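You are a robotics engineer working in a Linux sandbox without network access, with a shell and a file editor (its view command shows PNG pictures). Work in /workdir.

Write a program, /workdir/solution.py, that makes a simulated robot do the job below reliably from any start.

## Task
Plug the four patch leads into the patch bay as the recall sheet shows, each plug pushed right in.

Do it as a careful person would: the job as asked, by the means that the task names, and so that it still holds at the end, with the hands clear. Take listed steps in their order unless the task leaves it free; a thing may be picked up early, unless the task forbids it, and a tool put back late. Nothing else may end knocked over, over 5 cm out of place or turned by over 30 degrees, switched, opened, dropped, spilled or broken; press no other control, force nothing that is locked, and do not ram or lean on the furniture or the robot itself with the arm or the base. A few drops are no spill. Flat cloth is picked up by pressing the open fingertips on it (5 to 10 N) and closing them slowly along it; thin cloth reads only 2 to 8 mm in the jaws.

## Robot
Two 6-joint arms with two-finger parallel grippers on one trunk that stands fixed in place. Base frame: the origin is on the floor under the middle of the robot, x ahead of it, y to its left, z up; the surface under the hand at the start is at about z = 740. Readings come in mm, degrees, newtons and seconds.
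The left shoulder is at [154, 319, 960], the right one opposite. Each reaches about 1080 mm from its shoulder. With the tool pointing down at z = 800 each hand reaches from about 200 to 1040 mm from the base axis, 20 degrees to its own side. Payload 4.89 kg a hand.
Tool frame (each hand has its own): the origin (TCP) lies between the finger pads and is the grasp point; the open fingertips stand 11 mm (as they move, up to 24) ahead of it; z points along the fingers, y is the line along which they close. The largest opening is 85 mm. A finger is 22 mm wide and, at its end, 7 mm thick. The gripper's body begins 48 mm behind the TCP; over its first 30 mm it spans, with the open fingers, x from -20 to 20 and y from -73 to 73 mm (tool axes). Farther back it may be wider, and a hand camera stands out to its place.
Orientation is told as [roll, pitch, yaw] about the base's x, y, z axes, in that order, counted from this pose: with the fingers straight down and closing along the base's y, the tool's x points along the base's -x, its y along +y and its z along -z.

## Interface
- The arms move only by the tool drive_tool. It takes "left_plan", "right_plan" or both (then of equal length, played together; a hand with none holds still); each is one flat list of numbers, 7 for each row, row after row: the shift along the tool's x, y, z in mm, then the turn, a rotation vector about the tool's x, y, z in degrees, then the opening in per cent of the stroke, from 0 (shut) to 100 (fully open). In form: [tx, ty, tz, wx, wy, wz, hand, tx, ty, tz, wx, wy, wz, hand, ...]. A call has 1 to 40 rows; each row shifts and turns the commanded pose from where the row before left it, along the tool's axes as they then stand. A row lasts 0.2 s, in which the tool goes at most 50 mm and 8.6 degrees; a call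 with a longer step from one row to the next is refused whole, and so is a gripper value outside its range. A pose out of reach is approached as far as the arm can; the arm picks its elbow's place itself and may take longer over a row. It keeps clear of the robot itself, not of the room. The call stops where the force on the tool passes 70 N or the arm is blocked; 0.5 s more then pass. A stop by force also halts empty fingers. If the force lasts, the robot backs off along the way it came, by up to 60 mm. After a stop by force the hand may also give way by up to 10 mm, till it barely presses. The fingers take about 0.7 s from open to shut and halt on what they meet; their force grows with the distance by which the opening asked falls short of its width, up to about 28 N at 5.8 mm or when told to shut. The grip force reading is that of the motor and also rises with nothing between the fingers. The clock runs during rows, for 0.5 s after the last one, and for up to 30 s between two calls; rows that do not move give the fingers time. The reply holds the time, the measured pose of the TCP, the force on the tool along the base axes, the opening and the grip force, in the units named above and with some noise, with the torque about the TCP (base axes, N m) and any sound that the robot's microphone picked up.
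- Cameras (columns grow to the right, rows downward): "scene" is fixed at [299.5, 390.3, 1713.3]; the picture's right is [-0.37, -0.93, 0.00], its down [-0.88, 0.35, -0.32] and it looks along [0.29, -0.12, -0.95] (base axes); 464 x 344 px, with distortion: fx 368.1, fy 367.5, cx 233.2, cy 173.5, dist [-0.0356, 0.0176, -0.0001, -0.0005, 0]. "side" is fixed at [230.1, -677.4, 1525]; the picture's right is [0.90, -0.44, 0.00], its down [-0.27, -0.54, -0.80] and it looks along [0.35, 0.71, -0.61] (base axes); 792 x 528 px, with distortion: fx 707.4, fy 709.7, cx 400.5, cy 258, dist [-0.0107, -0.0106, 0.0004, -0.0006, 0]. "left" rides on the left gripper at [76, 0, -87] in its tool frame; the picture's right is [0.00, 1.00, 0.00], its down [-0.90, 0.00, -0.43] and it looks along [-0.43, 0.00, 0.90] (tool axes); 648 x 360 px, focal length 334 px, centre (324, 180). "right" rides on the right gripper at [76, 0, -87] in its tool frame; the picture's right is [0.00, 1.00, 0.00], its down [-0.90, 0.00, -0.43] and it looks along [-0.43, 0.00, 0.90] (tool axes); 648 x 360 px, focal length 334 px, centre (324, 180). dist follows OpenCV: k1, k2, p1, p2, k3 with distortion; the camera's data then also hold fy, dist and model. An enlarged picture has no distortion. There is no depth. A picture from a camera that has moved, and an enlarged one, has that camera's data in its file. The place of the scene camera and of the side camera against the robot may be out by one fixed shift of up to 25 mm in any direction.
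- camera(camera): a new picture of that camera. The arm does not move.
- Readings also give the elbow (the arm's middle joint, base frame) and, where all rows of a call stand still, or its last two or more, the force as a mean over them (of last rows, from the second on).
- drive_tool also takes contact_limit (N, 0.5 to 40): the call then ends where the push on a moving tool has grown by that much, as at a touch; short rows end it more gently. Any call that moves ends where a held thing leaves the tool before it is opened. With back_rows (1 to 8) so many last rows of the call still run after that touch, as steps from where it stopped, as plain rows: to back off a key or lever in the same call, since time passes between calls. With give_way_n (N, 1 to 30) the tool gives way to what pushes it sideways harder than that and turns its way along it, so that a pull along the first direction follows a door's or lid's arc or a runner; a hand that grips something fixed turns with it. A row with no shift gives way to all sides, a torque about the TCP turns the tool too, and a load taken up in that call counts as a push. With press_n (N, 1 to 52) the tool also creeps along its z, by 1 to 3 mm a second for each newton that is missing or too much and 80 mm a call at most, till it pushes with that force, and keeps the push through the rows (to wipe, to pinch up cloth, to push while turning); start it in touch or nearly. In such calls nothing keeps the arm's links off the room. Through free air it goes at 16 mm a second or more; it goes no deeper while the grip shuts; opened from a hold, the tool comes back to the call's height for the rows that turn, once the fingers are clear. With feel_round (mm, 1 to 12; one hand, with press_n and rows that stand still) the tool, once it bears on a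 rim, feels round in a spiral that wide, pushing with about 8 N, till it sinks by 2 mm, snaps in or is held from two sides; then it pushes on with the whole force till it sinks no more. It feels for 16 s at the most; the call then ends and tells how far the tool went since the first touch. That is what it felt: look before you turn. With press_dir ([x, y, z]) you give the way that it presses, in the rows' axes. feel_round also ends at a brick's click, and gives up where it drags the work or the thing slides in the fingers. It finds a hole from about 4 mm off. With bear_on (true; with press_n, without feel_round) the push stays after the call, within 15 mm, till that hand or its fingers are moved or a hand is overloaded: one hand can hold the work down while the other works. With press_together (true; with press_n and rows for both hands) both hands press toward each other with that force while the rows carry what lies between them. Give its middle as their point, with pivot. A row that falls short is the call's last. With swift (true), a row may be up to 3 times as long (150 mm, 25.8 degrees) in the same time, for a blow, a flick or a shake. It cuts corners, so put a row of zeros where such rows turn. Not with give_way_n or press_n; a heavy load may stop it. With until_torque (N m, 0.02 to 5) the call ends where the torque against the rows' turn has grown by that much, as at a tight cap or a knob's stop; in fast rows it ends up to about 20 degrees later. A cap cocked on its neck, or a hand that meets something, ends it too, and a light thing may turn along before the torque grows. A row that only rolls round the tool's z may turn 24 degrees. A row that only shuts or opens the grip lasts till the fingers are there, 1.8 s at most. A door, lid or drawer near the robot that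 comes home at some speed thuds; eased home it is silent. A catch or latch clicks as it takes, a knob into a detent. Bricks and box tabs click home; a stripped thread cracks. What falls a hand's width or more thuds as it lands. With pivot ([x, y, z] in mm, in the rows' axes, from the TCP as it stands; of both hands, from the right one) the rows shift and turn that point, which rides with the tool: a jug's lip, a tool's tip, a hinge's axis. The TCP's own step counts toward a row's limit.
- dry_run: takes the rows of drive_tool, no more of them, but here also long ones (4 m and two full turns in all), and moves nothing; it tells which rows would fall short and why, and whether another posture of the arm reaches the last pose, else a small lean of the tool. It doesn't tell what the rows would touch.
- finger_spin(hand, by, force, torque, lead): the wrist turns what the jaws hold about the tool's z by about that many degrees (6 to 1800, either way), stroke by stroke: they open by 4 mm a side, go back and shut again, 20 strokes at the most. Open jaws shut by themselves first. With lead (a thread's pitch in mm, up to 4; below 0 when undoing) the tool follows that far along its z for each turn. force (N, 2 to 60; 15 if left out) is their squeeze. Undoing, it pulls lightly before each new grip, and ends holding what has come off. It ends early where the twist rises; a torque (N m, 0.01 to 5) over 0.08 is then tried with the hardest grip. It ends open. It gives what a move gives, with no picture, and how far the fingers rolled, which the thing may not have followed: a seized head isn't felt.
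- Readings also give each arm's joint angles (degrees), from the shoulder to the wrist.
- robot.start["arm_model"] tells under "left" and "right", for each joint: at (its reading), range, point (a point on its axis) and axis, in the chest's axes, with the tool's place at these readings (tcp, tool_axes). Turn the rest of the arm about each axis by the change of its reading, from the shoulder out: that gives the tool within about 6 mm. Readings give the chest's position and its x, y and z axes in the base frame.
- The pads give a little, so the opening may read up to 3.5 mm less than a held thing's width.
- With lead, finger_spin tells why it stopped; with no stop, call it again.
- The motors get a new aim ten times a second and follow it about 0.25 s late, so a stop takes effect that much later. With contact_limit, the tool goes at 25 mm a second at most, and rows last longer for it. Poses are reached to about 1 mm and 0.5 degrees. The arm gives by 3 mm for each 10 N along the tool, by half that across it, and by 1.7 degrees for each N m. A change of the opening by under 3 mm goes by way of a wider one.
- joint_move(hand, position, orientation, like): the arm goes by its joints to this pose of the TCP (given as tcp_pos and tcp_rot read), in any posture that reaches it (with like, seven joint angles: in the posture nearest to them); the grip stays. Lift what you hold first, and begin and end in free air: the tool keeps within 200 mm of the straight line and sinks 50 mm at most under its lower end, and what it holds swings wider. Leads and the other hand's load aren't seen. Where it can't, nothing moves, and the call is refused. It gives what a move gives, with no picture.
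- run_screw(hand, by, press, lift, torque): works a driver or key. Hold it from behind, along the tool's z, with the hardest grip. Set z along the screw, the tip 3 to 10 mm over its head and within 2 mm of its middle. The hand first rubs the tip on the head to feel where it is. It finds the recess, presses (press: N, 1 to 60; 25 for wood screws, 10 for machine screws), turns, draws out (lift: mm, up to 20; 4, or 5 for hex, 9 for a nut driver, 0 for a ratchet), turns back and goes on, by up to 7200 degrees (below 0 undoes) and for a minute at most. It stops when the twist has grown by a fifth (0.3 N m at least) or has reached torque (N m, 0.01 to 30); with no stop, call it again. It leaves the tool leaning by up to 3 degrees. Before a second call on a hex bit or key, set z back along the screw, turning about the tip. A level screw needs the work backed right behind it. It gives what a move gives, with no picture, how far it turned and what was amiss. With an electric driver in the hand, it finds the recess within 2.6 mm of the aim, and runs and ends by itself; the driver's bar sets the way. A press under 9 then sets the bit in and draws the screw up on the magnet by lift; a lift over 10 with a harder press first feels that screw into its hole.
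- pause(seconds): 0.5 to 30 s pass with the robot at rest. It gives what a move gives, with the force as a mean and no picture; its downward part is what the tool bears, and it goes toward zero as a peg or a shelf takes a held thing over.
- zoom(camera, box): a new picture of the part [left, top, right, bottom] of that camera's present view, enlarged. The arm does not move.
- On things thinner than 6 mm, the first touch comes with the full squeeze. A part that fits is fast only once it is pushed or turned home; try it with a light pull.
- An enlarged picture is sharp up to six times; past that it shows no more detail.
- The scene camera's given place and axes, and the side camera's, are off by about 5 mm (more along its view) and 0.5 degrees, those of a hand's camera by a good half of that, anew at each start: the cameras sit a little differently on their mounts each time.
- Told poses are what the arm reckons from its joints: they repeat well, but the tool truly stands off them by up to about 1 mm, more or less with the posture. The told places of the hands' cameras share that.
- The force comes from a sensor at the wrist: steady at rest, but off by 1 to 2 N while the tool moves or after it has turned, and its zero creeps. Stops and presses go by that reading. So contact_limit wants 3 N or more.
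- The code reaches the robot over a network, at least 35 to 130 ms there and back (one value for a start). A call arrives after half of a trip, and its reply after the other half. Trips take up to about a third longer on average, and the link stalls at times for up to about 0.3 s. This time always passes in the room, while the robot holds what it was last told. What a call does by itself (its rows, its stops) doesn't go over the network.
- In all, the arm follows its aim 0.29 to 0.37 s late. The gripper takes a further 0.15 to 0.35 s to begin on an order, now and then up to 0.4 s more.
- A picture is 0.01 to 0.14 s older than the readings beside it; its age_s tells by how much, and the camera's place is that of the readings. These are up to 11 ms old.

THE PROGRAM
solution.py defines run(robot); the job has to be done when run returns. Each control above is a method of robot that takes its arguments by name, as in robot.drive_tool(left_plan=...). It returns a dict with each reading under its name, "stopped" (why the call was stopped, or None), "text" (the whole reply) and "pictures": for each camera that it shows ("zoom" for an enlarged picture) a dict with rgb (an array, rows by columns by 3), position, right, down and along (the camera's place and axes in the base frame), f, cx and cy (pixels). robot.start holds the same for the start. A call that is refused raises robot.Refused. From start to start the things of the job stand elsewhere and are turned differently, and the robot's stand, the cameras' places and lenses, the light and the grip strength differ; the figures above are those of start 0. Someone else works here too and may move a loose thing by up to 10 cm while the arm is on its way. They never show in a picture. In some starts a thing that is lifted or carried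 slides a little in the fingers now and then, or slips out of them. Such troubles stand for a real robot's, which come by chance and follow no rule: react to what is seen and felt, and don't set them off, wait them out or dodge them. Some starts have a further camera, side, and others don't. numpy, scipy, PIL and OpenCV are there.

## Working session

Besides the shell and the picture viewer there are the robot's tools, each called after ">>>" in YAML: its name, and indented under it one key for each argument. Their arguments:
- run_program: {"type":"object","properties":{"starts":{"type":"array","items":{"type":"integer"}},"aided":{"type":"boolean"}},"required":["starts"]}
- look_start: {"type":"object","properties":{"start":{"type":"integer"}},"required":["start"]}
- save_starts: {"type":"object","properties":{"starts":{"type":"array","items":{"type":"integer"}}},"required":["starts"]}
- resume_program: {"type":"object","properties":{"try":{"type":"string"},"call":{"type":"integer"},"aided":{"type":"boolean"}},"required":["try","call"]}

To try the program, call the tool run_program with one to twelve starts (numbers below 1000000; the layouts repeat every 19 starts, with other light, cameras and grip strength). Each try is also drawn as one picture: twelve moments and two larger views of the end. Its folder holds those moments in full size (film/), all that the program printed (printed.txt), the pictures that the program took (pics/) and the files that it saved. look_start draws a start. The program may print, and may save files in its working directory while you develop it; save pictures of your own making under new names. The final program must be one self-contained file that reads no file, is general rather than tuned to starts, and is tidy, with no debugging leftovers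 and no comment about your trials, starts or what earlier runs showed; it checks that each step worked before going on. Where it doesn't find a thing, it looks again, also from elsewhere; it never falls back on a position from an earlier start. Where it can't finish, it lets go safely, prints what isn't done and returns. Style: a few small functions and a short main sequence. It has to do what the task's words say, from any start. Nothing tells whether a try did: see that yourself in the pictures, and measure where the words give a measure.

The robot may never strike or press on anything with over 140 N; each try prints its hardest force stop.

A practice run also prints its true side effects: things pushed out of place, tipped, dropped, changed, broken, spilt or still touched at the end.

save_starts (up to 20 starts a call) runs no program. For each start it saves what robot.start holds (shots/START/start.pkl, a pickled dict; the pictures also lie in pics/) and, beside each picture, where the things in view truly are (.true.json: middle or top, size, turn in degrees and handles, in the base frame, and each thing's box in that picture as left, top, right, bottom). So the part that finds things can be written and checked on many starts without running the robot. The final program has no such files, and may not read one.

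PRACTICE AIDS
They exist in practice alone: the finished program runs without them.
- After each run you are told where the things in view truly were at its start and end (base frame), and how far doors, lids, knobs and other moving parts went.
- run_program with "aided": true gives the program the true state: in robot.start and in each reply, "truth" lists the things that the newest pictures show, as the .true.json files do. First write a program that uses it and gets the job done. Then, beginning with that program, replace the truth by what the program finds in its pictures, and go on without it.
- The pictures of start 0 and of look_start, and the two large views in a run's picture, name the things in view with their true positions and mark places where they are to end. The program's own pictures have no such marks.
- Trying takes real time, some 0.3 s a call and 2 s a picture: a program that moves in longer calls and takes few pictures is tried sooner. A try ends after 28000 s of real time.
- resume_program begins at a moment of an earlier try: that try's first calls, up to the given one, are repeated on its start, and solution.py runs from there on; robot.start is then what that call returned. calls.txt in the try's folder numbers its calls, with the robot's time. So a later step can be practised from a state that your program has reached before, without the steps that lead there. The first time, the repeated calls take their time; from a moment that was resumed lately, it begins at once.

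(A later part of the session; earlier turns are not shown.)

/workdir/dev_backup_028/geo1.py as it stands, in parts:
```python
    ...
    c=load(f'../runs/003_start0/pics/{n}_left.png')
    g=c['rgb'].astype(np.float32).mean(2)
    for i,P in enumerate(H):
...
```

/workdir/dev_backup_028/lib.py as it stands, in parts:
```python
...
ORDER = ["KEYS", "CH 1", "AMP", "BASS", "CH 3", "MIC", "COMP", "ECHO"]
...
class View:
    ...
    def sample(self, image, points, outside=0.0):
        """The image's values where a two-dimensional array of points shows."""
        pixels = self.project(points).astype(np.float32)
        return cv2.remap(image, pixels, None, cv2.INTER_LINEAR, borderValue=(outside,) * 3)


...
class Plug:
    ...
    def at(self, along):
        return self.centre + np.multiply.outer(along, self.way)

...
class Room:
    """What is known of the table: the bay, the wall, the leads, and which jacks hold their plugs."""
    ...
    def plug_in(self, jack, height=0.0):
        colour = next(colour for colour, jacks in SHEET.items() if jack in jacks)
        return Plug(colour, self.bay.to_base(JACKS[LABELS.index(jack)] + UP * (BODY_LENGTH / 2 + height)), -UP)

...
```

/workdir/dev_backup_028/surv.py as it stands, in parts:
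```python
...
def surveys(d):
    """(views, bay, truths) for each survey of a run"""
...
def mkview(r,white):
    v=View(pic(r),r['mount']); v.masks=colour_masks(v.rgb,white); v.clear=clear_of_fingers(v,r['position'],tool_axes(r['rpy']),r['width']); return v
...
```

View /workdir/dev/m.png

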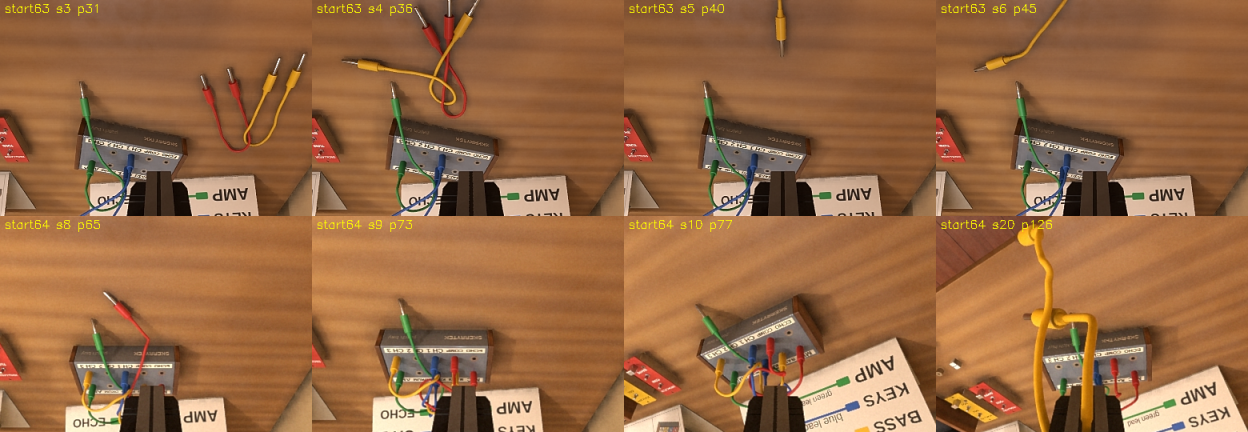

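```bash
cd /workdir; n=$(grep -n 'lay down at <yellow \[701.3 315' runs/028_start64/log.txt | cut -d: -f1); sed -n "$((n-5)),$((n+22))p" runs/028_start64/log.txt | grep -v 'picture\|^travel' | sed 's/ \+/ /g; s/stopped in row \([0-9]*\) (left hand): the force on the tool changed.*/STOP \1/; s/\[.contact_limit.\]/c/' | cut -c1-120; cd dev; cat > t36.py <<'E'
from surv import *
import glob,sys
def share(views,plug):
    return np.mean([v.sample(v.masks[plug.colour],plug.at([[-8.,0,8]])).mean() for v in views])
for d in sys.argv[1:]:
    R,bay,white,S=surveys(d); L=open(d+'/log.txt').read().split('\n')
    SV=[l for l in L if l.startswith('SURVEY')]; BY=[l for l in L if l.startswith('bay ')]; room=Room(bay); low=[]; hi=[]
    for k,ns in enumerate(S):
        if k%2==0 or k>10: continue
        V=[mkview(R[n-1],white) for n in ns]; T=[t for n in ns for t in R[n-1]['truth'] if t['name'].endswith('plug')]
        for j in ORDER:
            p=room.plug_in(j); there=any(t['name'].startswith(p.colour) and np.linalg.norm(p.at(9.5)-t['centre'])<7 for t in T)
            s=share(V,p)
            if there: low.append((round(s,2),k,j))
            elif "'"+j+"'" not in SV[k].split('] [')[0]: hi.append((round(s,2),k,j))
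    print(d[8:],'present min',sorted(low)[:2],'absent max',sorted(hi)[-2:])
E
python3 t36.py ../runs/028_start{64,43,57,58,59,66,69,70,73,74} 2>&1 | sed 's/np.float32//g'
```

```text
 . 1303.4 l [693.1 304.6 776.2] [ 27.6 -3.4 -139.7] F [ 0.2 0.1 -0.5] w 30.8 0.1 c 
 . 1305.0 l [693.1 304.5 776.3] [ 27.7 -3.4 -139.2] F [-0.1 -0.2 -0.1] w 4.0 30.7 [] 
 . 1307.3 l [702.6 320.5 806.8] [ 27.6 -3.4 -139.2] F [-0.2 -0.2 -0.4] w 4.0 30.8 c 
 . 1309.6 l [712.1 335.1 836.8] [ 27.6 -3.4 -139.2] F [-0.1 -0.2 0. ] w 4.0 31.0 c 
 . 1318.2 l [ 712.8 333.7 1029.4] [ 27.7 -3.4 -139.2] F [-0.1 0.4 -0.6] w 4.0 30.8 c 
lay down at <yellow [701.3 315.2 747. ] [ 0. 100. 0.] q1.00>
 . 1321.0 l [ 714.8 288. 1031.9] [ 23.1 -2.8 -112.7] F [-0.1 0.4 0. ] w 4.0 30.9 c 
 . 1323.6 l [ 716. 242.1 1033.4] [ 18.9 -1.9 -86. ] F [-0.6 0.1 -0.4] w 4.0 30.8 c 
 . 1326.1 l [ 717.8 196. 1034.9] [ 14.2 -1.5 -59.4] F [-0.7 0. -0.4] w 4.0 30.9 c 
 . 1328.6 l [ 718.9 149.7 1036.2] [ 10. -0.8 -32.7] F [-0.8 -0.4 -0.6] w 4.0 30.9 c 
 . 1331.2 l [ 720.5 104.1 1037.8] [ 5.2 -0.3 -6. ] F [-0.7 0.4 -0.1] w 4.0 31.0 c 
 . 1333.7 l [ 721.6 58.6 1039.5] [ 1. -0.2 20.4] F [-0.5 -0.1 -1.2] w 4.0 30.8 c 
 . 1335.1 l [ 722.5 49. 1040. ] [ 0.4 -0.1 25.9] F [-0.3 0.3 -0.4] w 4.0 30.9 c 
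 . 1348.3 l [721.3 248.4 804.6] [ 22.9 -11.8 26. ] F [ 0.1 -0.8 0.8] w 4.0 31.3 c 
 . 1350.2 l [723.2 249.1 781.8] [ 22.9 -11.8 26. ] F [-0.5 0.4 1.8] w 4.0 30.6 c 
 . 1351.7 l [723.2 249.1 781.7] [ 22.9 -11.8 26. ] F [ 0.2 -0.2 0.4] w 24.8 0.0 [] 
 . 1355.3 l [723.1 219.1 844.2] [ 22.9 -11.8 26. ] F [ 0. 0.4 -0.4] w 24.8 0.1 c 
 . 1359.8 l [722.7 219. 927.5] [ 22.9 -11.8 26. ] F [-0.2 0. -0.8] w 24.8 0.0 c 
 . 1362.5 l [ 569.6 273.7 1083.9] [ 0.1 -22.3 0.3] F [ 1. -0.2 -0.9] w 24.8 0.4 [] 
 . 1364.7 l [ 569.8 273.5 1084.4] [ 0.2 -22.3 0.2] F [ 1.1 -0.4 -0.8] w 3.6 30.3 [] 
 . 1367.0 l [ 710.5 120.3 1137.8] [19.7 0.3 -0.1] F [ 0.5 0.1 -0.8] w 3.6 30.4 [] 
 . 1369.3 l [ 791.7 285.5 1092.5] [ 0.2 13.5 0.2] F [ 0.3 0.3 -2. ] w 3.6 30.5 [] 
028_start64 present min [((0.1), 7, 'KEYS'), ((0.24), 9, 'KEYS')] absent max [((0.0), 7, 'MIC'), ((0.0), 9, 'ECHO')]
028_start43 present min [((0.59), 9, 'CH 1'), ((0.75), 5, 'KEYS')] absent max [((0.0), 9, 'COMP'), ((0.0), 9, 'ECHO')]
028_start57 present min [((0.32), 9, 'CH 1'), ((0.4), 9, 'KEYS')] absent max [((0.0), 7, 'ECHO'), ((0.1), 7, 'COMP')]
028_start58 present min [((0.28), 7, 'KEYS'), ((0.41), 5, 'KEYS')] absent max [((0.0), 5, 'MIC'), ((0.0), 7, 'ECHO')]
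028_start59 present min [((0.37), 5, 'KEYS'), ((0.38), 5, 'CH 1')] absent max [((0.0), 9, 'ECHO'), ((0.0), 9, 'MIC')]
028_start66 present min [((0.55), 9, 'KEYS'), ((0.74), 5, 'KEYS')] absent max [((0.0), 7, 'MIC'), ((0.0), 9, 'ECHO')]
028_start69 present min [((0.39), 7, 'CH 1'), ((0.39), 9, 'CH 1')] absent max [((0.0), 7, 'ECHO'), ((0.14), 3, 'ECHO')]
028_start70 present min [((0.75), 7, 'AMP'), ((0.75), 7, 'KEYS')] absent max [((0.0), 7, 'MIC'), ((0.0), 9, 'ECHO')]
028_start73 present min [((0.53), 5, 'AMP'), ((0.75), 3, 'KEYS')] absent max [((0.0), 7, 'COMP'), ((0.0), 7, 'ECHO')]
028_start74 present min [((0.39), 7, 'BASS'), ((0.75), 1, 'KEYS')] absent max [((0.0), 9, 'COMP'), ((0.0), 9, 'ECHO')]
```

```bash
cd /workdir/dev; wc -l p*.py dbg.py; cat build.sh; cat p0_head.py
```

```text
   96 p0_head.py
   91 p1_bay.py
  149 p2_arm.py
  248 p3_see.py
  266 p4_plan.py
  369 p5_act.py
   54 dbg.py
 1273 total
cd /workdir/dev; cat p0_head.py p1_bay.py p2_arm.py p3_see.py p4_plan.py p5_act.py dbg.py > lib.py; cp lib.py ../solution.py
"""Plugs four patch leads into the patch bay as the recall sheet shows, with the left hand."""
from collections import Counter
from copy import copy
from itertools import groupby, product, takewhile

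import cv2
import numpy as np
from scipy.optimize import least_squares
from scipy.spatial import cKDTree
from scipy.spatial.transform import Rotation

# What the recall sheet says, and the bay's labels (back row, front row; left to right).
SHEET = {"red": ("MIC", "COMP"), "yellow": ("BASS", "CH 3"),
         "blue": ("KEYS", "CH 1"), "green": ("AMP", "ECHO")}
LABELS = ["MIC", "BASS", "KEYS", "DRUM", "AMP", "ECHO", "COMP", "CH 1", "CH 2", "CH 3"]
ORDER = ["KEYS", "CH 1", "AMP", "BASS", "CH 3", "MIC", "COMP", "ECHO"]

# Sizes in mm. The bay's frame lies in the middle of its panel: x to the back, y to the left.
TABLE_Z = 740.0
BAY_HALF = np.array([56.0, 110.0])
BAY_HEIGHT = 50.0
JACKS = np.array([[x, y, 0.0] for x in (22, -22) for y in (74, 37, 0, -37, -74)])
PIN_LENGTH = 29.0
BODY_LENGTH, BODY_RADIUS = 31.0, 7.0
GRIP_BACK, OPENING, APPROACH, HOVER = 6.0, 25.0, 70.0, 41.0
LOW_Z, LOOPS_Z, HANG_Z = 845.0, 950.0, 1030.0
GENTLE, LIGHT = 9, 5
AZIMUTHS = np.arange(-80, 81, 10.0)
CAMERA = np.array([76.0, 0.0, -87.0])
SHOULDER = np.array([60.0, 420.0, 960.0])
STILL = [0.0] * 6
UP = np.array([0.0, 0.0, 1.0])
TOOL_DOWN = np.diag([-1.0, 1.0, -1.0])


# ---------------------------------------------------------------- geometry

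def unit(v):
    return v / np.linalg.norm(v, axis=-1, keepdims=True)


def turn(axis, degrees):
    return Rotation.from_rotvec(np.radians(degrees) * np.asarray(axis, float)).as_matrix()


def tool_axes(rpy):
    return Rotation.from_euler("xyz", rpy, degrees=True).as_matrix() @ TOOL_DOWN


def tool_rpy(axes):
    return Rotation.from_matrix(axes @ TOOL_DOWN).as_euler("xyz", degrees=True)


class Frame:
    """A level frame, given by its origin and its turn about the vertical."""

    def __init__(self, origin, yaw):
        self.origin, self.yaw, self.axes = np.array(origin, float), float(yaw), turn(UP, yaw)

    def to_base(self, points):
        return self.origin + np.asarray(points, float) @ self.axes.T

    def from_base(self, points):
        return (np.asarray(points, float) - self.origin) @ self.axes

    def grid(self, xs, ys):
        x, y = np.meshgrid(xs, ys, indexing="ij")
        return self.to_base(np.stack([x, y, 0 * x], -1))


class View:
    """A picture with its camera; mount is a correction (shift, turn) in the camera's axes."""

    def __init__(self, picture, mount=np.zeros(6)):
        self.picture, self.rgb = picture, picture["rgb"]
        axes = np.column_stack([picture[k] for k in ("right", "down", "along")])
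        self.position = np.asarray(picture["position"], float) + axes @ mount[:3]
        self.axes = axes @ turn(mount[3:], 1.0)
        self.focal = np.array([picture["f"], picture.get("fy", picture["f"])])
        self.centre = np.array([picture["cx"], picture["cy"]]) - 0.5
        self.dist = picture.get("dist", (0.0, 0.0))

    def project(self, points):
        local = (points - self.position) @ self.axes
        flat = local[..., :2] / np.maximum(local[..., 2:], 1.0)
        r2 = np.minimum((flat ** 2).sum(-1, keepdims=True), 2.0)
        return flat * (1 + self.dist[0] * r2 + self.dist[1] * r2 ** 2) * self.focal + self.centre

    def ray(self, pixels):
        flat = (pixels - self.centre) / self.focal
        return unit(flat @ self.axes[:, :2].T + self.axes[:, 2])

    def sample(self, image, points, outside=0.0):
        """The image's values where a two-dimensional array of points shows."""
        pixels = self.project(points).astype(np.float32)
        return cv2.remap(image, pixels, None, cv2.INTER_LINEAR, borderValue=(outside,) * 3)
```

```bash
cd /workdir/dev; cat p5_act.py
```

```text
# ---------------------------------------------------------------- moving and looking

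def path_clearance(room, poses, opening, held=None):
    positions, axes = np.array([p for p, _ in poses]), np.array([tool_axes(r) for _, r in poses])
    return room.clearance(positions, axes, opening, held).min()


def route_to(hand, room, goal, level, held):
    """A way to the goal pose that crosses the table no lower than level."""
    start, routes = (hand.position, hand.rpy), []
    for inward in (0.0, 0.5, 1.0):
        raised = [(p + max(level - p[2], 0) * np.array([-inward, -0.2 * inward, 1]), r) for p, r in (start, goal)]
        front = np.array([room.home[0] - 210, room.home[1] + 40, level])
        for via in ([], [(front, (start[1] + goal[1]) / 2)], [(front, start[1]), (front, goal[1])]):
            routes.append(between([start, raised[0], *via, raised[1], goal], 25.0 if held else 45.0))
    route = max(routes, key=lambda poses: min(path_clearance(room, poses, hand.width, held), 0.0))
    dbg_route(room, route, routes, path_clearance(room, route, hand.width, held))
    if path_clearance(room, route, hand.width, held) < min(path_clearance(room, [start], hand.width, held), 0) - 30:
        raise Trouble("the arm has no room on its way")
    return route


def travel(hand, room, position, rpy, level=1010.0, held=None):
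    """Takes the hand to a pose, gently among the leads. After a touch it lifts and tries once more."""
    careful = lambda pose: bool(held or room.views and pose[0][2] < LOOPS_Z)
    for _ in range(2):
        route = route_to(hand, room, (np.asarray(position, float), np.asarray(rpy, float)), level, held)
        if all(hand.follow(list(poses), rest=2, **{"contact_limit": GENTLE} if slow else {})
               for slow, poses in groupby(route, key=careful)):
            return
        if held and (np.linalg.norm(hand.force) > 6 or hand.width < 1.5):
            break
    raise Trouble("the hand was stopped on its way")


def go_and_see(hand, room, target, distance, rpy, below=-10.0):
    """Aims the camera at target, from a place nearer to the robot where that is out of reach."""
    position, rpy = viewpoint(target, distance, rpy, below)
    for _ in range(30):
        if path_clearance(room, [(position, rpy)], hand.opening) > 5:
            break
        position = position - [8, 0, 3]
    travel(hand, room, position, rpy, level=1010.0 if room.views else position[2])


def find_bay(robot, hand):
    """Finds the bay and sets the hand camera right by its jacks."""
    bay, score = spot_bay(View(robot.start["pictures"]["scene"]), [750, 200], 350)
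    hand.move([*hand.position[:2], 1070], [0, 0, 0])
    for x, y in ((650, 180), (780, 180), (700, 0), (700, 300), (720, 160)):
        if score < 0.6:
            hand.move(*viewpoint([x, y, TABLE_Z], 520, [0, 0, 0], -10.0), rest=2)
            bay, score = spot_bay(hand.look(), [x, y], 250)
        if score < 0.6:
            continue
        room, pictures = Room(bay), []
        for distance, rpy in ((300, [0, 0, 0]), (200, [0, 10, -60]), (200, [0, -20, 0]), (200, [0, 10, 60])):
            go_and_see(hand, room, bay.origin, distance, np.add(rpy, [0, 0, bay.yaw]), 8.0)
            pictures.append(hand.look().picture)
        result, score = calibrate(pictures, bay), 0.0
        if result:
            room, hand.mount = Room(result[0]), result[1]
            hand.white = label_white(View(pictures[0], hand.mount), room.bay)
            return room
    return None


def follow_bay(room):
    """Notes whether the bay has been moved, and which of its jacks show empty."""
    spotted, score = max((spot_bay(view, room.bay.origin, 130) for view in room.views[1::2]), key=lambda s: s[1])
    bay, empty = refit_bay(room.views, spotted if score > 0.33 else room.bay)
    if sum(empty.values()) > 3 and np.linalg.norm(bay.to_base(JACKS) - room.bay.to_base(JACKS), axis=1).max() > 5:
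        dbg("BAY MOVED", room.bay.origin, room.bay.yaw, "->", bay.origin, bay.yaw)
        room.bay = bay
    dbg("bay", round(score, 2), bay.origin - room.bay.origin, round(bay.yaw - room.bay.yaw, 1), dict(empty))
    room.filled -= {jack for jack in room.filled & set(empty)
                    if empty[jack] > 1 and standing_height(room.views, room.plug_in(jack)) is None}
    room.seated &= room.filled


def survey(hand, room, yaw):
    """Looks at the table from four sides and notes where the bay and the leads are."""
    views, near = [], sum(plug.centre[0] > room.home[0] - 200 for plug in room.loose)
    behind = any(room.missed[colour] % 2 for colour in SHEET if room.tied(colour))
    middle = room.home[:2] + [55 if behind else -45 * (near + len(room.filled) < len(ORDER)), 0]
    for x, y, distance, pitch, roll in ((-90, 60, 500, -22, 0), (-85, 50, 530, 0, 20),
                                        (-70, 70, 470, 14, 0), (-85, 170, 520, 0, 0)):
        go_and_see(hand, room, [*middle + [x, y], TABLE_Z], distance, [roll, pitch, yaw])
        if hand.opening:
            hand.grip(0.0)
        views.append(hand.look())
    first, room.views = not room.views, views
    follow_bay(room)
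    room.clouds, spots = find_clouds(views, room.home)
    room.loose = [plug for colour in SHEET for plug in find_plugs(
        views, colour, spots[colour], [room.plug_in(jack) for jack in room.tied(colour)], room.doubted)]
    room.loose = [plug for plug in room.loose if plug.quality > 0.85 or plug.centre[1] > room.home[1] - 200]
    for plug, jack in product(room.loose, ORDER):
        if plug.colour == room.plug_in(jack).colour and np.linalg.norm(plug.centre - room.plug_in(jack, 5).centre) < 9:
            room.loose.remove(plug)
            room.filled.add(jack)
    for colour in SHEET:
        missing = len(room.tied(colour)) + sum(plug.colour == colour for plug in room.loose) < 2
        room.missed[colour] = missing * (room.missed[colour] + 1)
    if first:
        room.wall = find_wall(views[-1], room.bay) or room.wall
        room.kit = min([room.kit] + [plug.centre[1] - 40 for plug in room.loose])
    dbg_survey(hand, room)


def inspect(hand, room):
    """Looks at the plugs from low down, and doubts those that stand too high."""
    views = []
    for yaw in (-25, 25):
        go_and_see(hand, room, room.bay.origin + UP * 15, 300, [0, -30, room.bay.yaw + yaw], -5.0)
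        views.append(hand.look())
    room.seated -= {jack for jack in ORDER if (standing_height(views, room.plug_in(jack)) or 0) > 3}


# ---------------------------------------------------------------- handling a plug

def draw_back(hand, distance):
    """Takes the open hand back along its fingers; where a cable holds it, by another way first."""
    for way in (None, UP, -hand.axes[:, 1], hand.axes[:, 1], [-1, 0, 0]):
        if way is not None:
            hand.move(hand.position + 40 * np.array(way), step=20.0, contact_limit=LIGHT)
        start = hand.position
        if hand.move(start - hand.axes[:, 2] * distance, step=20.0, contact_limit=LIGHT):
            return
        dbg("TROUBLE caught")
        distance = max(distance - np.linalg.norm(hand.position - start), 30)
        hand.move(hand.position + hand.axes[:, 2] * 15, contact_limit=LIGHT)


def let_go(hand, distance):
    hand.grip(max(OPENING, hand.width))
    draw_back(hand, distance)


def back_off(hand):
    """Sets down what the hand holds and draws back."""
    if not hand.opening and hand.width > 1.5:
        hand.move([*hand.position[:2], min(hand.position[2], TABLE_Z + 30)], step=10.0, contact_limit=4)
    let_go(hand, 60)


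def confirm(hand, room, grasp):
    """The grasp set right by a close look at the plug."""
    plugs = room.loose + [room.plug_in(jack) for jack in room.filled]
    others = [p for p in plugs if p.colour == grasp.plug.colour and np.linalg.norm(p.centre - grasp.plug.centre) > 10]
    *views, view = blanked(room.views + [hand.look()], others)
    plug = fit_plug(views + [view, view], grasp.plug)
    dbg("close look", grasp.plug, "->", plug, Patch(view, plug).quality(plug), "true", dbg_near(hand, plug))
    if (Patch(view, plug).quality(plug) or 0) < 0.6:
        room.doubted.append(grasp.plug.centre)
        raise Trouble("the plug isn't where it was seen")
    return Grasp(settled(room, plug), *grasp.style)


def pick(hand, room, grasp, jack):
    """Takes the plug and lifts it a little."""
    hand.opening = grasp.opening
    travel(hand, room, grasp.position + grasp.back * APPROACH, tool_rpy(grasp.axes))
    least, most = (1.5, 9.5) if grasp.on_cable else (11.5, 16.5)
    if not grasp.on_cable and jack not in room.filled:
        grasp = confirm(hand, room, grasp)
    poses = between([(hand.position, hand.rpy), (grasp.position + grasp.back * 8, tool_rpy(grasp.axes))], 15.0)
    if not hand.follow(poses, contact_limit=GENTLE):
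        raise Trouble("something lies in the way to the plug")
    hand.move(grasp.position, tool_rpy(grasp.axes), step=4.0, contact_limit=6)
    hand.grip(0.0)
    way = UP if grasp.plug.centre[2] > room.bay.origin[2] else unit(grasp.back + UP)
    lifted = hand.position + way * 35
    for _ in range(2):
        if not least < hand.width < most + 4 or hand.move(lifted, step=15.0, contact_limit=18) or hand.force[2] < -6:
            break
    if not least < hand.width < most or np.linalg.norm(hand.position - lifted) > 8:
        raise Trouble("the plug didn't come up with the fingers")
    hand.move(hand.position + way * 35, step=15.0, contact_limit=3.5)
    hand.held = grasp.held


def advance(hand, room, position, limit, step=15.0):
    """Moves straight toward position as far as the arm has room; tells whether nothing held it."""
    poses = between([(hand.position, hand.rpy), (position, hand.rpy)], step)
    poses = takewhile(lambda pose: path_clearance(room, [pose], hand.width) > -6, poses)
    return hand.follow(poses, contact_limit=limit)


def hoist(hand, room):
    """Lifts a loose lead till it hangs. One that is caught is drawn straight up the bay's front, so as not to drag it."""
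    slack = lambda: np.linalg.norm(hand.force) < 2.5
    for _ in range(4):
        if slack() and advance(hand, room, [*hand.position[:2], HANG_Z], 3.5) and slack():
            return
    dbg("CAUGHT", hand.force)
    edge = room.bay.to_base([-70, np.clip(room.bay.from_base(hand.position)[1], -55, 55), -BAY_HEIGHT])
    height = min(np.linalg.norm(hand.position - edge) - 25, HANG_Z - TABLE_Z)
    hand.move(edge + UP * height, [0, 0, hand.rpy[2]], step=20.0, contact_limit=GENTLE)
    for _ in range(12):
        if np.linalg.norm(hand.force) > 20 or advance(hand, room, edge + UP * 400, GENTLE):
            break
    if not slack() or hand.width < 1.5:
        raise Trouble("the lead is caught or was lost")


def lay_down(hand, room, curl):
    """Puts the held plug on the table. A loose lead is drawn along as it comes down, so that it lands stretched."""
    held, spot = hand.held, free_spot(room, hand.held, curl)
    dbg("lay down at", spot)
    position, axes = tool_for(held, spot, UP)
    if room.tied(held.colour):
        travel(hand, room, position + UP * 50, tool_rpy(axes), LOW_Z, held)
    else:
        travel(hand, room, position + spot.way * (200 if dangles(held) else -200) + UP * 260, tool_rpy(axes) * UP, HANG_Z, held)
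        hand.move(position + UP * 25, tool_rpy(axes), step=20.0, contact_limit=GENTLE)
    advance(hand, room, position, LIGHT, step=5.0)
    room.laid[held.colour] += 1
    room.loose = []
    let_go(hand, APPROACH)


def press(hand, force, rows, **options):
    """Presses straight down; tells whether the plug was heard to snap in."""
    hand.heard = ""
    hand.drive([STILL] * rows, press_n=force, press_dir=(-hand.axes[2]).tolist(), **options)
    return "snap" in hand.heard


def sticks(hand):
    """Whether the held plug resists a light pull."""
    press(hand, 1, 5)
    return hand.width > 11.5 and not hand.move(hand.position + UP * 10, step=2.0, contact_limit=5)


def aim(hand, room):
    """Whether the bay is about where it was seen; sets it right where its jacks show a little off."""
    view = hand.look()
    holes = spot_holes(view, room.bay, 8)
    if holes:
        rays = view.ray(np.array(list(holes.values())))
        places = view.position + rays * (room.bay.origin - view.position)[2] / rays[:, 2:]
        shift = np.median(places - room.bay.to_base(JACKS[list(holes)]), axis=0)
        dbg("aim", shift, len(holes))
        if len(holes) > 1 and np.linalg.norm(shift) > 2:
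            room.bay = Frame(room.bay.origin + shift, room.bay.yaw)
    return bool(holes) or len(room.filled) > 4


def enter(hand, room, jack, back):
    """From over the jack, pushes the held plug in and lets go of it; tells whether it went in."""
    position, axes = tool_for(hand.held, room.plug_in(jack, PIN_LENGTH + 3), back)
    hand.move(position, tool_rpy(axes), step=8.0, contact_limit=GENTLE)
    snapped = press(hand, 17, 5, feel_round=6)
    if not snapped and not sticks(hand):
        hand.move(position + UP * 9, step=8.0, contact_limit=18)
        return False
    snapped = snapped or press(hand, 18, 10)
    dbg("pressed", hand.position - position + UP * 32, snapped)
    room.filled.add(jack)
    room.laid[hand.held.colour] = room.fished[hand.held.colour] = 0
    let_go(hand, 110)
    if (standing_height([hand.look()], room.plug_in(jack)) or 0) < 4 and snapped:
        room.seated.add(jack)
    return True


def insert(hand, watcher, room, jack):
    """Carries the held plug to the jack and puts it in. Where that fails, the plug is still held.

    A loose lead is lifted till its other plug hangs; let down far out, that ends propped against the bay.
    """
    colour = hand.held.colour
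    for level in (LOW_Z if room.tied(colour) else HANG_Z, LOW_Z, LOW_Z):
        back, cost = best_insertion(room, hand.held, jack)
        dbg("insert", jack, "back", back, cost)
        if cost == np.inf:
            break
        position, axes = tool_for(hand.held, room.plug_in(jack, HOVER), back)
        lane, rpy = position + back * room.lane(colour), tool_rpy(axes)
        travel(hand, room, lane, rpy, level, hand.held)
        if hand.width > 11.5 and watcher.check(hand) < 5:
            if hand.move(position, step=15.0, contact_limit=LIGHT) and aim(hand, room) and enter(hand, room, jack, back):
                return True
            dbg("TROUBLE no entry")
            room.tried[colour].append((position, axes))
            hand.move(lane, rpy, step=15.0, contact_limit=LIGHT)
        if hand.width < 11.5 or np.linalg.norm(hand.position - lane) > 10:
            raise Trouble("the plug was lost on its way")
    return False


def push_home(hand, room, jack):
    """Takes a plug that stands in its jack by the neck, and pushes on the end of its body."""
    home = room.plug_in(jack)
    way = hold(home.colour, 50, 0.0).way
    held = Plug(home.colour, [9, 0, 22] + (BODY_LENGTH / 2 + 5) * way, way)
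    back, cost = best_insertion(room.without(jack), held, jack)
    dbg("JOB push home", jack, round(cost, 1))
    room.pushed[jack] += 1
    if cost == np.inf:
        raise Trouble("there is no room to push the plug home")
    position, axes = tool_for(held, home, back)
    hand.opening = OPENING
    travel(hand, room, position - axes[:, 2] * 80, tool_rpy(axes))
    height = standing_height([hand.look()], home) or 0
    hand.move(position + UP * max(height, 0), step=10.0, contact_limit=GENTLE)
    hand.grip(0.0)
    if hand.width < 3:
        room.filled.remove(jack)
    elif press(hand, 24, 12) or (hand.width < 10 and hand.position[2] < position[2] + 1.3):
        room.seated.add(jack)
    dbg("pushed", hand.position - position, hand.width, jack in room.seated)
    let_go(hand, 110)


# ---------------------------------------------------------------- the job

def work(hand, watcher, room):
    """Does the next thing that is left to do; tells whether it found any."""
    jack = None if room.strays() else min(room.filled - room.seated, key=ORDER.index, default=None)
    if jack and room.pushed[jack] < 2:
        push_home(hand, room, jack)
        return True
    if any(room.missed[colour] == 1 and room.tied(colour) for colour in SHEET):
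        return False
    jack, grasp = (jack, pulling_grasp(room, jack)) if jack else next_job(room)
    if grasp:
        dbg("JOB", jack, grasp.plug, grasp.style, grasp.direct, grasp.on_cable, round(grasp.cost, 1))
        room.pushed[jack] = 0
        room.fished[grasp.plug.colour] += grasp.on_cable
        room.pulled[grasp.plug.colour] += jack in room.filled
        room.tried[grasp.plug.colour].append((grasp.position, grasp.axes))
        room.seated.discard(jack)
        pick(hand, room, grasp, jack)
        room.filled.discard(jack)
        if not room.tied(grasp.plug.colour):
            hoist(hand, room)
        if not (grasp.direct and insert(hand, watcher, room, jack)):
            lay_down(hand, room, bend(room, grasp) or 1)
    return bool(grasp)


def run(robot):
    hand, watcher = Arm(robot, "left"), Watcher(robot)
    room, stalls = find_bay(robot, hand), 0
    if not room:
        print("Not done: the patch bay wasn't found.")
        return
    watcher.take_post(room.bay)
    for _ in range(50):
        try:
            survey(hand, room, (0, -30, 30)[stalls % 3])
            if len(room.seated) == len(ORDER):
                inspect(hand, room)
            if len(room.seated) == len(ORDER) or stalls > 8:
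                break
            if hand.reply["time"] > 1900: break  # dbg
            stalls = 0 if work(hand, watcher, room) else stalls + 1
        except (Trouble, robot.Refused) as trouble:
            dbg("TROUBLE", trouble)
            stalls += 1
            back_off(hand)
    hand.move(hand.position + [-80, 0, 0], contact_limit=GENTLE)
    hand.move([*hand.position[:2], 1080], contact_limit=GENTLE)
    missing = [jack for jack in ORDER if jack not in room.seated]
    print("Not done: no plug is home in " + ", ".join(missing) if missing else "All four leads are plugged in.")
```

```bash
cd /workdir/dev; cat p4_plan.py
```

```text
# ---------------------------------------------------------------- planning

def triad(first, second):
    third = unit(np.cross(first, second))
    return np.column_stack([first, np.cross(third, first), third])


def tool_for(held, plug, back):
    """The tool's position and axes that bring the held plug to the pose of plug, from the side back."""
    axes = triad(plug.way, back) @ triad(held.way, -UP).T
    return plug.centre - axes @ held.centre, axes


def hold(colour, slant, depth):
    """A plug in the tool's axes: its pin slants ahead on the camera's side, depth within the fingertips."""
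    sin, cos = np.sin(np.radians(slant)), np.cos(np.radians(slant))
    inset = min(11.0, depth / max(2 * abs(sin), 1e-6))
    middle = np.array([(inset - 11) * np.sign(sin * cos), 0, 24 - (depth - inset * abs(sin)) / abs(cos)])
    return Plug(colour, middle + GRIP_BACK * np.array([cos, 0, sin]), [cos, 0, sin])


def slant_of(held):
    return np.degrees(np.arctan2(held.way[2], held.way[0]))


class Room:
    """What is known of the table: the bay, the wall, the leads, and which jacks hold their plugs."""

    def __init__(self, bay):
        self.bay, self.home = bay, bay.origin.copy()
        self.wall, self.kit = bay.origin[1] + 400, bay.origin[1] - 180
        self.views, self.loose, self.clouds = [], [], {}
        self.filled, self.seated, self.doubted = set(), set(), []
        self.tried = {colour: [] for colour in SHEET}
        self.laid, self.missed, self.pushed, self.fished, self.pulled = (Counter() for _ in range(5))

    def plug_in(self, jack, height=0.0):
        colour = next(colour for colour, jacks in SHEET.items() if jack in jacks)
        return Plug(colour, self.bay.to_base(JACKS[LABELS.index(jack)] + UP * (BODY_LENGTH / 2 + height)), -UP)

    def without(self, jack):
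        room = copy(self)
        room.filled = self.filled - {jack}
        return room

    def tied(self, colour):
        """The jacks that hold a plug of that lead."""
        return [jack for jack in SHEET[colour] if jack in self.filled]

    def strays(self):
        """The first jacks of the leads that lie on the panel unplugged, where they would get under other plugs."""
        on_panel = lambda points: (abs(self.bay.from_base(points)) < [40, 90, 8]).all(1).sum() > 25
        return [SHEET[plug.colour][0] for plug in self.loose
                if not self.tied(plug.colour) and on_panel(self.clouds[plug.colour])]

    def lane(self, colour):
        """How far ahead of its jack a plug starts its straight way in."""
        return 100.0 if self.tied(colour) else 200.0

    def clearance(self, positions, axes, opening, held=None):
        """For each tool pose, the room that hand and arm have to everything but the loose leads."""
        hand = hand_spheres(opening)
        if held:
            hand = np.vstack([hand, np.column_stack([held.at([-10, 10, 25, 40]), [8, 8, 4, 4]])])
        arm, spare = arm_spheres(positions, axes)
        centres = np.concatenate([positions[:, None] + hand[:, :3] @ axes.transpose(0, 2, 1), arm], 1)
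        radii = np.concatenate([hand[:, 3], np.full(arm.shape[1], 54.0)])
        x, y, z = np.moveaxis(centres - [0, 0, TABLE_Z], -1, 0)
        floor = z - 26 * (np.arange(len(radii)) >= len(hand))  # the wrist's housings stand out below
        local = self.bay.from_base(centres)
        outside = np.concatenate([abs(local[..., :2]) - BAY_HALF - 2, local[..., 2:] - 0.5], -1)
        gaps = [np.linalg.norm(np.maximum(outside, 0), axis=-1) + np.minimum(outside.max(-1), 0),
                np.where(floor > radii, floor + 20, floor), self.wall - 8 - y, np.maximum(y - self.kit, z - 70),
                0.86 * (self.home[0] + 85 + 0.6 * z - x)]
        for jack in self.filled:
            offset = centres - self.plug_in(jack).centre
            offset[..., 2] = np.maximum(offset[..., 2] - 22, 0)
            gaps.append(np.linalg.norm(offset, axis=-1) - BODY_RADIUS)
        self.why = (np.array(gaps) - radii, spare)  # dbg
        return np.minimum((np.min(gaps, 0) - radii).min(1), spare)

    def crowding(self, positions, axes, opening, plug, colours):
        """For each tool pose, how deep the hand reaches into those leads, apart from plug itself."""
        points = [np.zeros((1, 3))] + [self.plug_in(jack).at(np.arange(-65, -30, 5.0)) for jack in self.filled]
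        for colour in colours:
            plugs = [other.at(np.arange(-15, 46, 5.0)) for other in self.loose if other.colour == colour]
            lead = np.concatenate([self.clouds[colour], *plugs])
            apart = cKDTree(plug.at(np.arange(-60, 46, 3.0))).query(lead)[0] > 14 * (colour == plug.colour)
            points.append(lead[apart])
        between_jaws = [[x, y, 22, 2] for x in (-7, 0, 7) for y in (-9, 9)]
        hand = np.vstack([between_jaws, hand_spheres(opening)])
        centres = positions[:, None] + hand[:, :3] @ axes.transpose(0, 2, 1)
        gaps = cKDTree(np.concatenate(points)).query(centres, distance_upper_bound=60)[0] - hand[:, 3]
        bodies = [other.at([-12, -6, 0, 6, 12]) for other in self.loose
                  if other.colour in colours and np.linalg.norm(other.centre - plug.centre) > 10]
        on_plug = BODY_RADIUS + hand[:, 3] - cKDTree(np.concatenate([points[0], *bodies])).query(centres)[0]
        return (np.clip(3 - gaps, 0, 8) @ np.where(np.arange(len(hand)) < len(between_jaws), 0.4, 0.025)
                + np.clip(1.5 * on_plug.max(1), 0, 8))

    def repeats(self, positions, axes, colour):
        """For each tool pose, how often one like it has been tried with that lead."""
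        return sum((np.linalg.norm(positions - p, axis=1) < 30) & ((axes * a).sum((1, 2)) > 2.8)
                   for p, a in self.tried[colour])


class Grasp:
    """One way to take a plug, or a piece of its cable. A skew grasp turns it straight as the fingers shut."""

    def __init__(self, part, slant, skew, roll, depth):
        level = UP if abs(part.way[2]) < 0.95 else np.array([-1.0, 0, 0])
        self.back = turn(part.way, roll) @ triad(part.way, level)[:, 1]
        way = turn(self.back, skew) @ part.way
        self.held = hold(part.colour, slant, depth)
        straight = Plug(part.colour, part.at(-GRIP_BACK) + GRIP_BACK * way, way)
        self.position, self.axes = tool_for(self.held, straight, self.back)
        self.plug, self.style, self.direct, self.on_cable = part, (slant, skew, roll, depth), False, False
        self.opening = OPENING + 0.45 * abs(skew) + 6 * (depth > 12)
        self.cost = (0.03 * abs(min(abs(slant), abs(180 - slant)) - 48) + 0.005 * abs(roll) + 0.3 * (8.5 - depth)
                     + (0.03 + 0.1 * abs(part.way[2])) * abs(skew))


def best_insertion(room, held, jack):
    """The side from which the held plug best goes into the jack, and what that costs."""
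    if not 28 < slant_of(held) < 70:  # any flatter, the wrist would sag onto the table
        return None, np.inf
    backs = np.array([-turn(UP, room.bay.yaw + azimuth)[:, 0] for azimuth in AZIMUTHS])
    positions, axes = map(np.array, zip(*[tool_for(held, room.plug_in(jack), back) for back in backs]))
    others = [colour for colour in SHEET if colour != held.colour]
    gap, cost = np.inf, 0.012 * abs(AZIMUTHS) + room.repeats(positions + UP * HOVER, axes, held.colour)
    for up, out in [(0, 0), (20, 0), (25, 25), (60, 60)] + [(HOVER, d) for d in (0, 25, 50, room.lane(held.colour))]:
        shifted = positions + UP * up + backs * out
        gap = np.minimum(gap, room.clearance(shifted, axes, OPENING, held if up == HOVER else None))
        cost = cost + 0.2 * room.crowding(shifted, axes, OPENING, held, others)
    cost = np.where(gap > 0, cost + 0.1 * np.maximum(5 - gap, 0), np.inf)
    return backs[cost.argmin()], cost.min()


def free_grasps(room, part, skews, depths):
    """The grasps that hand and arm have room for, with what stands in their way added to their cost."""
    rolls = (0, 8, -8) + (25, -25, 45, -45, 70, -70, 100, -100, 140, -140, 180) * (int(part.centre[2]) > TABLE_Z + 12)
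    grasps = [Grasp(part, *style) for style in product((-30, 0, 22, 35, 45, 55, 155, 180, 210), skews, rolls, depths)]
    grasps = [g for g in grasps if g.axes[2, 2] < -0.5 and abs(tool_rpy(g.axes)[2]) < 172]
    for opening, group in groupby(sorted(grasps, key=lambda g: g.opening), key=lambda g: g.opening):
        group = list(group)
        positions, axes, backs = (np.array([getattr(g, k) for g in group]) for k in ("position", "axes", "back"))
        gaps = np.min([room.clearance(positions + backs * d, axes, opening) for d in (0, 30, APPROACH)], 0)
        costs = 2 * room.repeats(positions, axes, part.colour) + 0.1 * np.maximum(5 - gaps, 0)
        for distance, share in ((0, 1.0), (20, 0.3), (50, 0.3)):
            costs += share * room.crowding(positions + backs * distance, axes, opening, part, SHEET)
        unskewed = map(np.array, zip(*[tool_for(g.held, part, g.back) for g in group]))
        costs += 2 * room.crowding(*unskewed, 2 * BODY_RADIUS, part, [part.colour]) ** 2
        for grasp, gap, cost in zip(group, gaps, costs):
            if gap > 0:
                grasp.cost += cost
                yield grasp


def cable_grasps(room, plug):
    """Grasps on the cable, by which to draw out a plug that the fingers can't get at."""
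    path = trace_cable(room.views, plug, 26)
    for k in range(3, 13 if room.tied(plug.colour) else 26, 3):
        piece = Plug(plug.colour, np.maximum(path[k], UP * (TABLE_Z + 3)), path[k - 2] - path[k + 2])
        for grasp in free_grasps(room, piece, (0,), (14.0, 7.0, 2.5)):
            grasp.held = Plug(plug.colour, (plug.centre - grasp.position) @ grasp.axes, plug.way @ grasp.axes)
            grasp.plug, grasp.on_cable, grasp.cost = plug, True, grasp.cost + 8 + 0.1 * k + 8 * room.fished[plug.colour]
            yield grasp


def bend(room, grasp):
    """1 where the loose lead curls to the left of the plug's pin, seen from the hand; -1 to the right; else 0."""
    others = [plug.centre - grasp.plug.centre for plug in room.loose if plug.colour == grasp.plug.colour]
    return np.sign(np.cross(grasp.plug.way, sum(others)) @ grasp.back) if len(others) == 2 else 0


def kinks(room, grasp):
    """Whether the lead would curl away from its second jack, if this plug went into the first."""
    first, second = (JACKS[LABELS.index(jack)] for jack in SHEET[grasp.plug.colour])
    return (second - first)[1] * bend(room, grasp) > 0


def best_grasp(room, plug, jack, side=None):
    """The cheapest grasp, or None; one that doesn't lead into the jack costs a stop on the table.

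    A plug that is to go in anew is taken from the left or right, to twist its lead; best from the side where that runs.
    """
    inserting = {s: best_insertion(room, hold(plug.colour, s, 6.3), jack)[1] for s in (35, 45, 55)}
    grasps = list(free_grasps(room, plug, (0, 15, -15, 30, -30), (11.0, 8.5, 6.3, 4.0)))
    for grasp in grasps:
        onward = inserting.get(grasp.style[0], np.inf) if grasp.style[3] > 5 else np.inf
        may_swing_flat = (grasp.style[0] < 40) * (0.7 + 2 * room.laid[plug.colour])
        direct = 0.5 * min(onward, 5) + 9 * kinks(room, grasp) + may_swing_flat if onward < np.inf else np.inf
        with_stop = 5 + 2 * kinks(room, grasp) + 3 * (len(room.tied(plug.colour)) + room.laid[plug.colour])
        grasp.direct, grasp.cost = direct < with_stop, grasp.cost + min(direct, with_stop)
        grasp.cost += 0 if side is None else 2 * (1 - side @ grasp.back) - 8 * min(grasp.back[0] + 0.4, 0)
    if side is None and all(grasp.cost > 8 for grasp in grasps):
        grasps += cable_grasps(room, plug)
    return min(grasps, key=lambda grasp: grasp.cost, default=None)


def pulling_grasp(room, jack):
    """A grasp to pull out a plug that won't go home and to lay it down, or None."""
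    grasps = free_grasps(room.without(jack), room.plug_in(jack, 4), (0,), (8.5, 6.3))
    return min(grasps, key=lambda grasp: grasp.cost, default=None)


def dangles(held):
    """Whether the lead is held so far from its plug that both its ends hang down."""
    return np.linalg.norm(held.centre) > 90


def free_spot(room, held, curl):
    """Where to put the held plug down: propped before the bay if its lead is tied, else flat, curling toward the bay."""
    if room.tied(held.colour):
        spots = [Plug(held.colour, room.bay.to_base([x, y, z - BAY_HEIGHT]), room.bay.axes @ [-4, 0, dip])
                 for x, z, dip in ((-115, 28, -3), (-135, 9, 0)) for y in range(-40, 41, 20)]
    else:
        spots = [Plug(held.colour, [*room.home[:2] + [x, 25 - curl * y], TABLE_Z + BODY_RADIUS], [0, -curl, 0])
                 for x, y in product((-165,) if dangles(held) else (-205, -185), (75, 100, 125))]
    others = [room.clouds[colour] for colour in SHEET if colour != held.colour]
    others.append(room.bay.grid(np.arange(-56, 57, 8), np.arange(-110, 111, 10)).reshape(-1, 3))
    others = cKDTree(np.concatenate(others)[:, :2])

    def cost(spot):
        poses = tool_for(held, spot, UP), tool_for(hold(held.colour, 45, 6.3), spot, UP)
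        positions, axes = map(np.array, zip(*poses))
        cramped = max(-room.clearance(positions + UP * 3, axes, 40).min(), 0)
        free = others.query(spot.at([0, 30] if room.tied(held.colour) else [-240, -120, 0, 30])[:, :2])[0]
        return cramped + 0.05 * np.maximum(100 - free, 0).sum() + np.linalg.norm(spot.centre - room.home) / 150

    return min(spots, key=cost)


def settled(room, plug):
    """A plug that lies almost flat on the table does lie flat; on a tied lead it may well be raised a little."""
    if abs(plug.at([-15, 15])[:, 2] - TABLE_Z - BODY_RADIUS).max() < (2.5 if room.tied(plug.colour) else 4.5):
        return Plug(plug.colour, [*plug.centre[:2], TABLE_Z + BODY_RADIUS], plug.way * [1, 1, 0], plug.quality)
    return plug


def lead_jobs(room, colour, jack):
    """The ways to go on with a lead, each a cost, a jack and a grasp.

    Where its second plug can't be taken well, one way is to pull the first and put it in anew.
    """
    grasps = [best_grasp(room, settled(room, plug), jack) for plug in room.loose if plug.colour == colour]
    jobs = [(grasp.cost + 16 * (1 - grasp.plug.quality), jack, grasp) for grasp in grasps if grasp]
    for first in room.tied(colour) if all(job[0] > 16 for job in jobs) and room.missed[colour] != 1 else []:
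        plug = room.plug_in(first)
        cable = room.clouds[colour] - plug.centre
        side = cable[np.linalg.norm(cable, axis=1) < 70].sum(0) * [1, 1, 0]
        grasp = best_grasp(room.without(first), plug, first, side / max(np.linalg.norm(side), 1))
        jobs += [(grasp.cost + 8 + 4 * room.pulled[colour], first, grasp)] if grasp else []
    for c, j, g in jobs: dbg("  option", g.plug, j, g.style, g.direct, g.on_cable, round(c, 2))
    return jobs


def next_job(room):
    """The jack to fill next and the grasp for it. A front jack waits for all before it, as its plug bars the way."""
    best, queue = (np.inf, None, None), [jack for jack in dict.fromkeys(room.strays() + ORDER) if jack not in room.filled]
    for rank, jack in enumerate(queue):
        if 14 * rank < best[0] and (rank == 0 or jack in LABELS[:5]):
            for cost, *job in lead_jobs(room, room.plug_in(jack).colour, jack):
                best = min(best, (14 * rank + cost, *job), key=lambda entry: entry[0])
    return best[1:]
```

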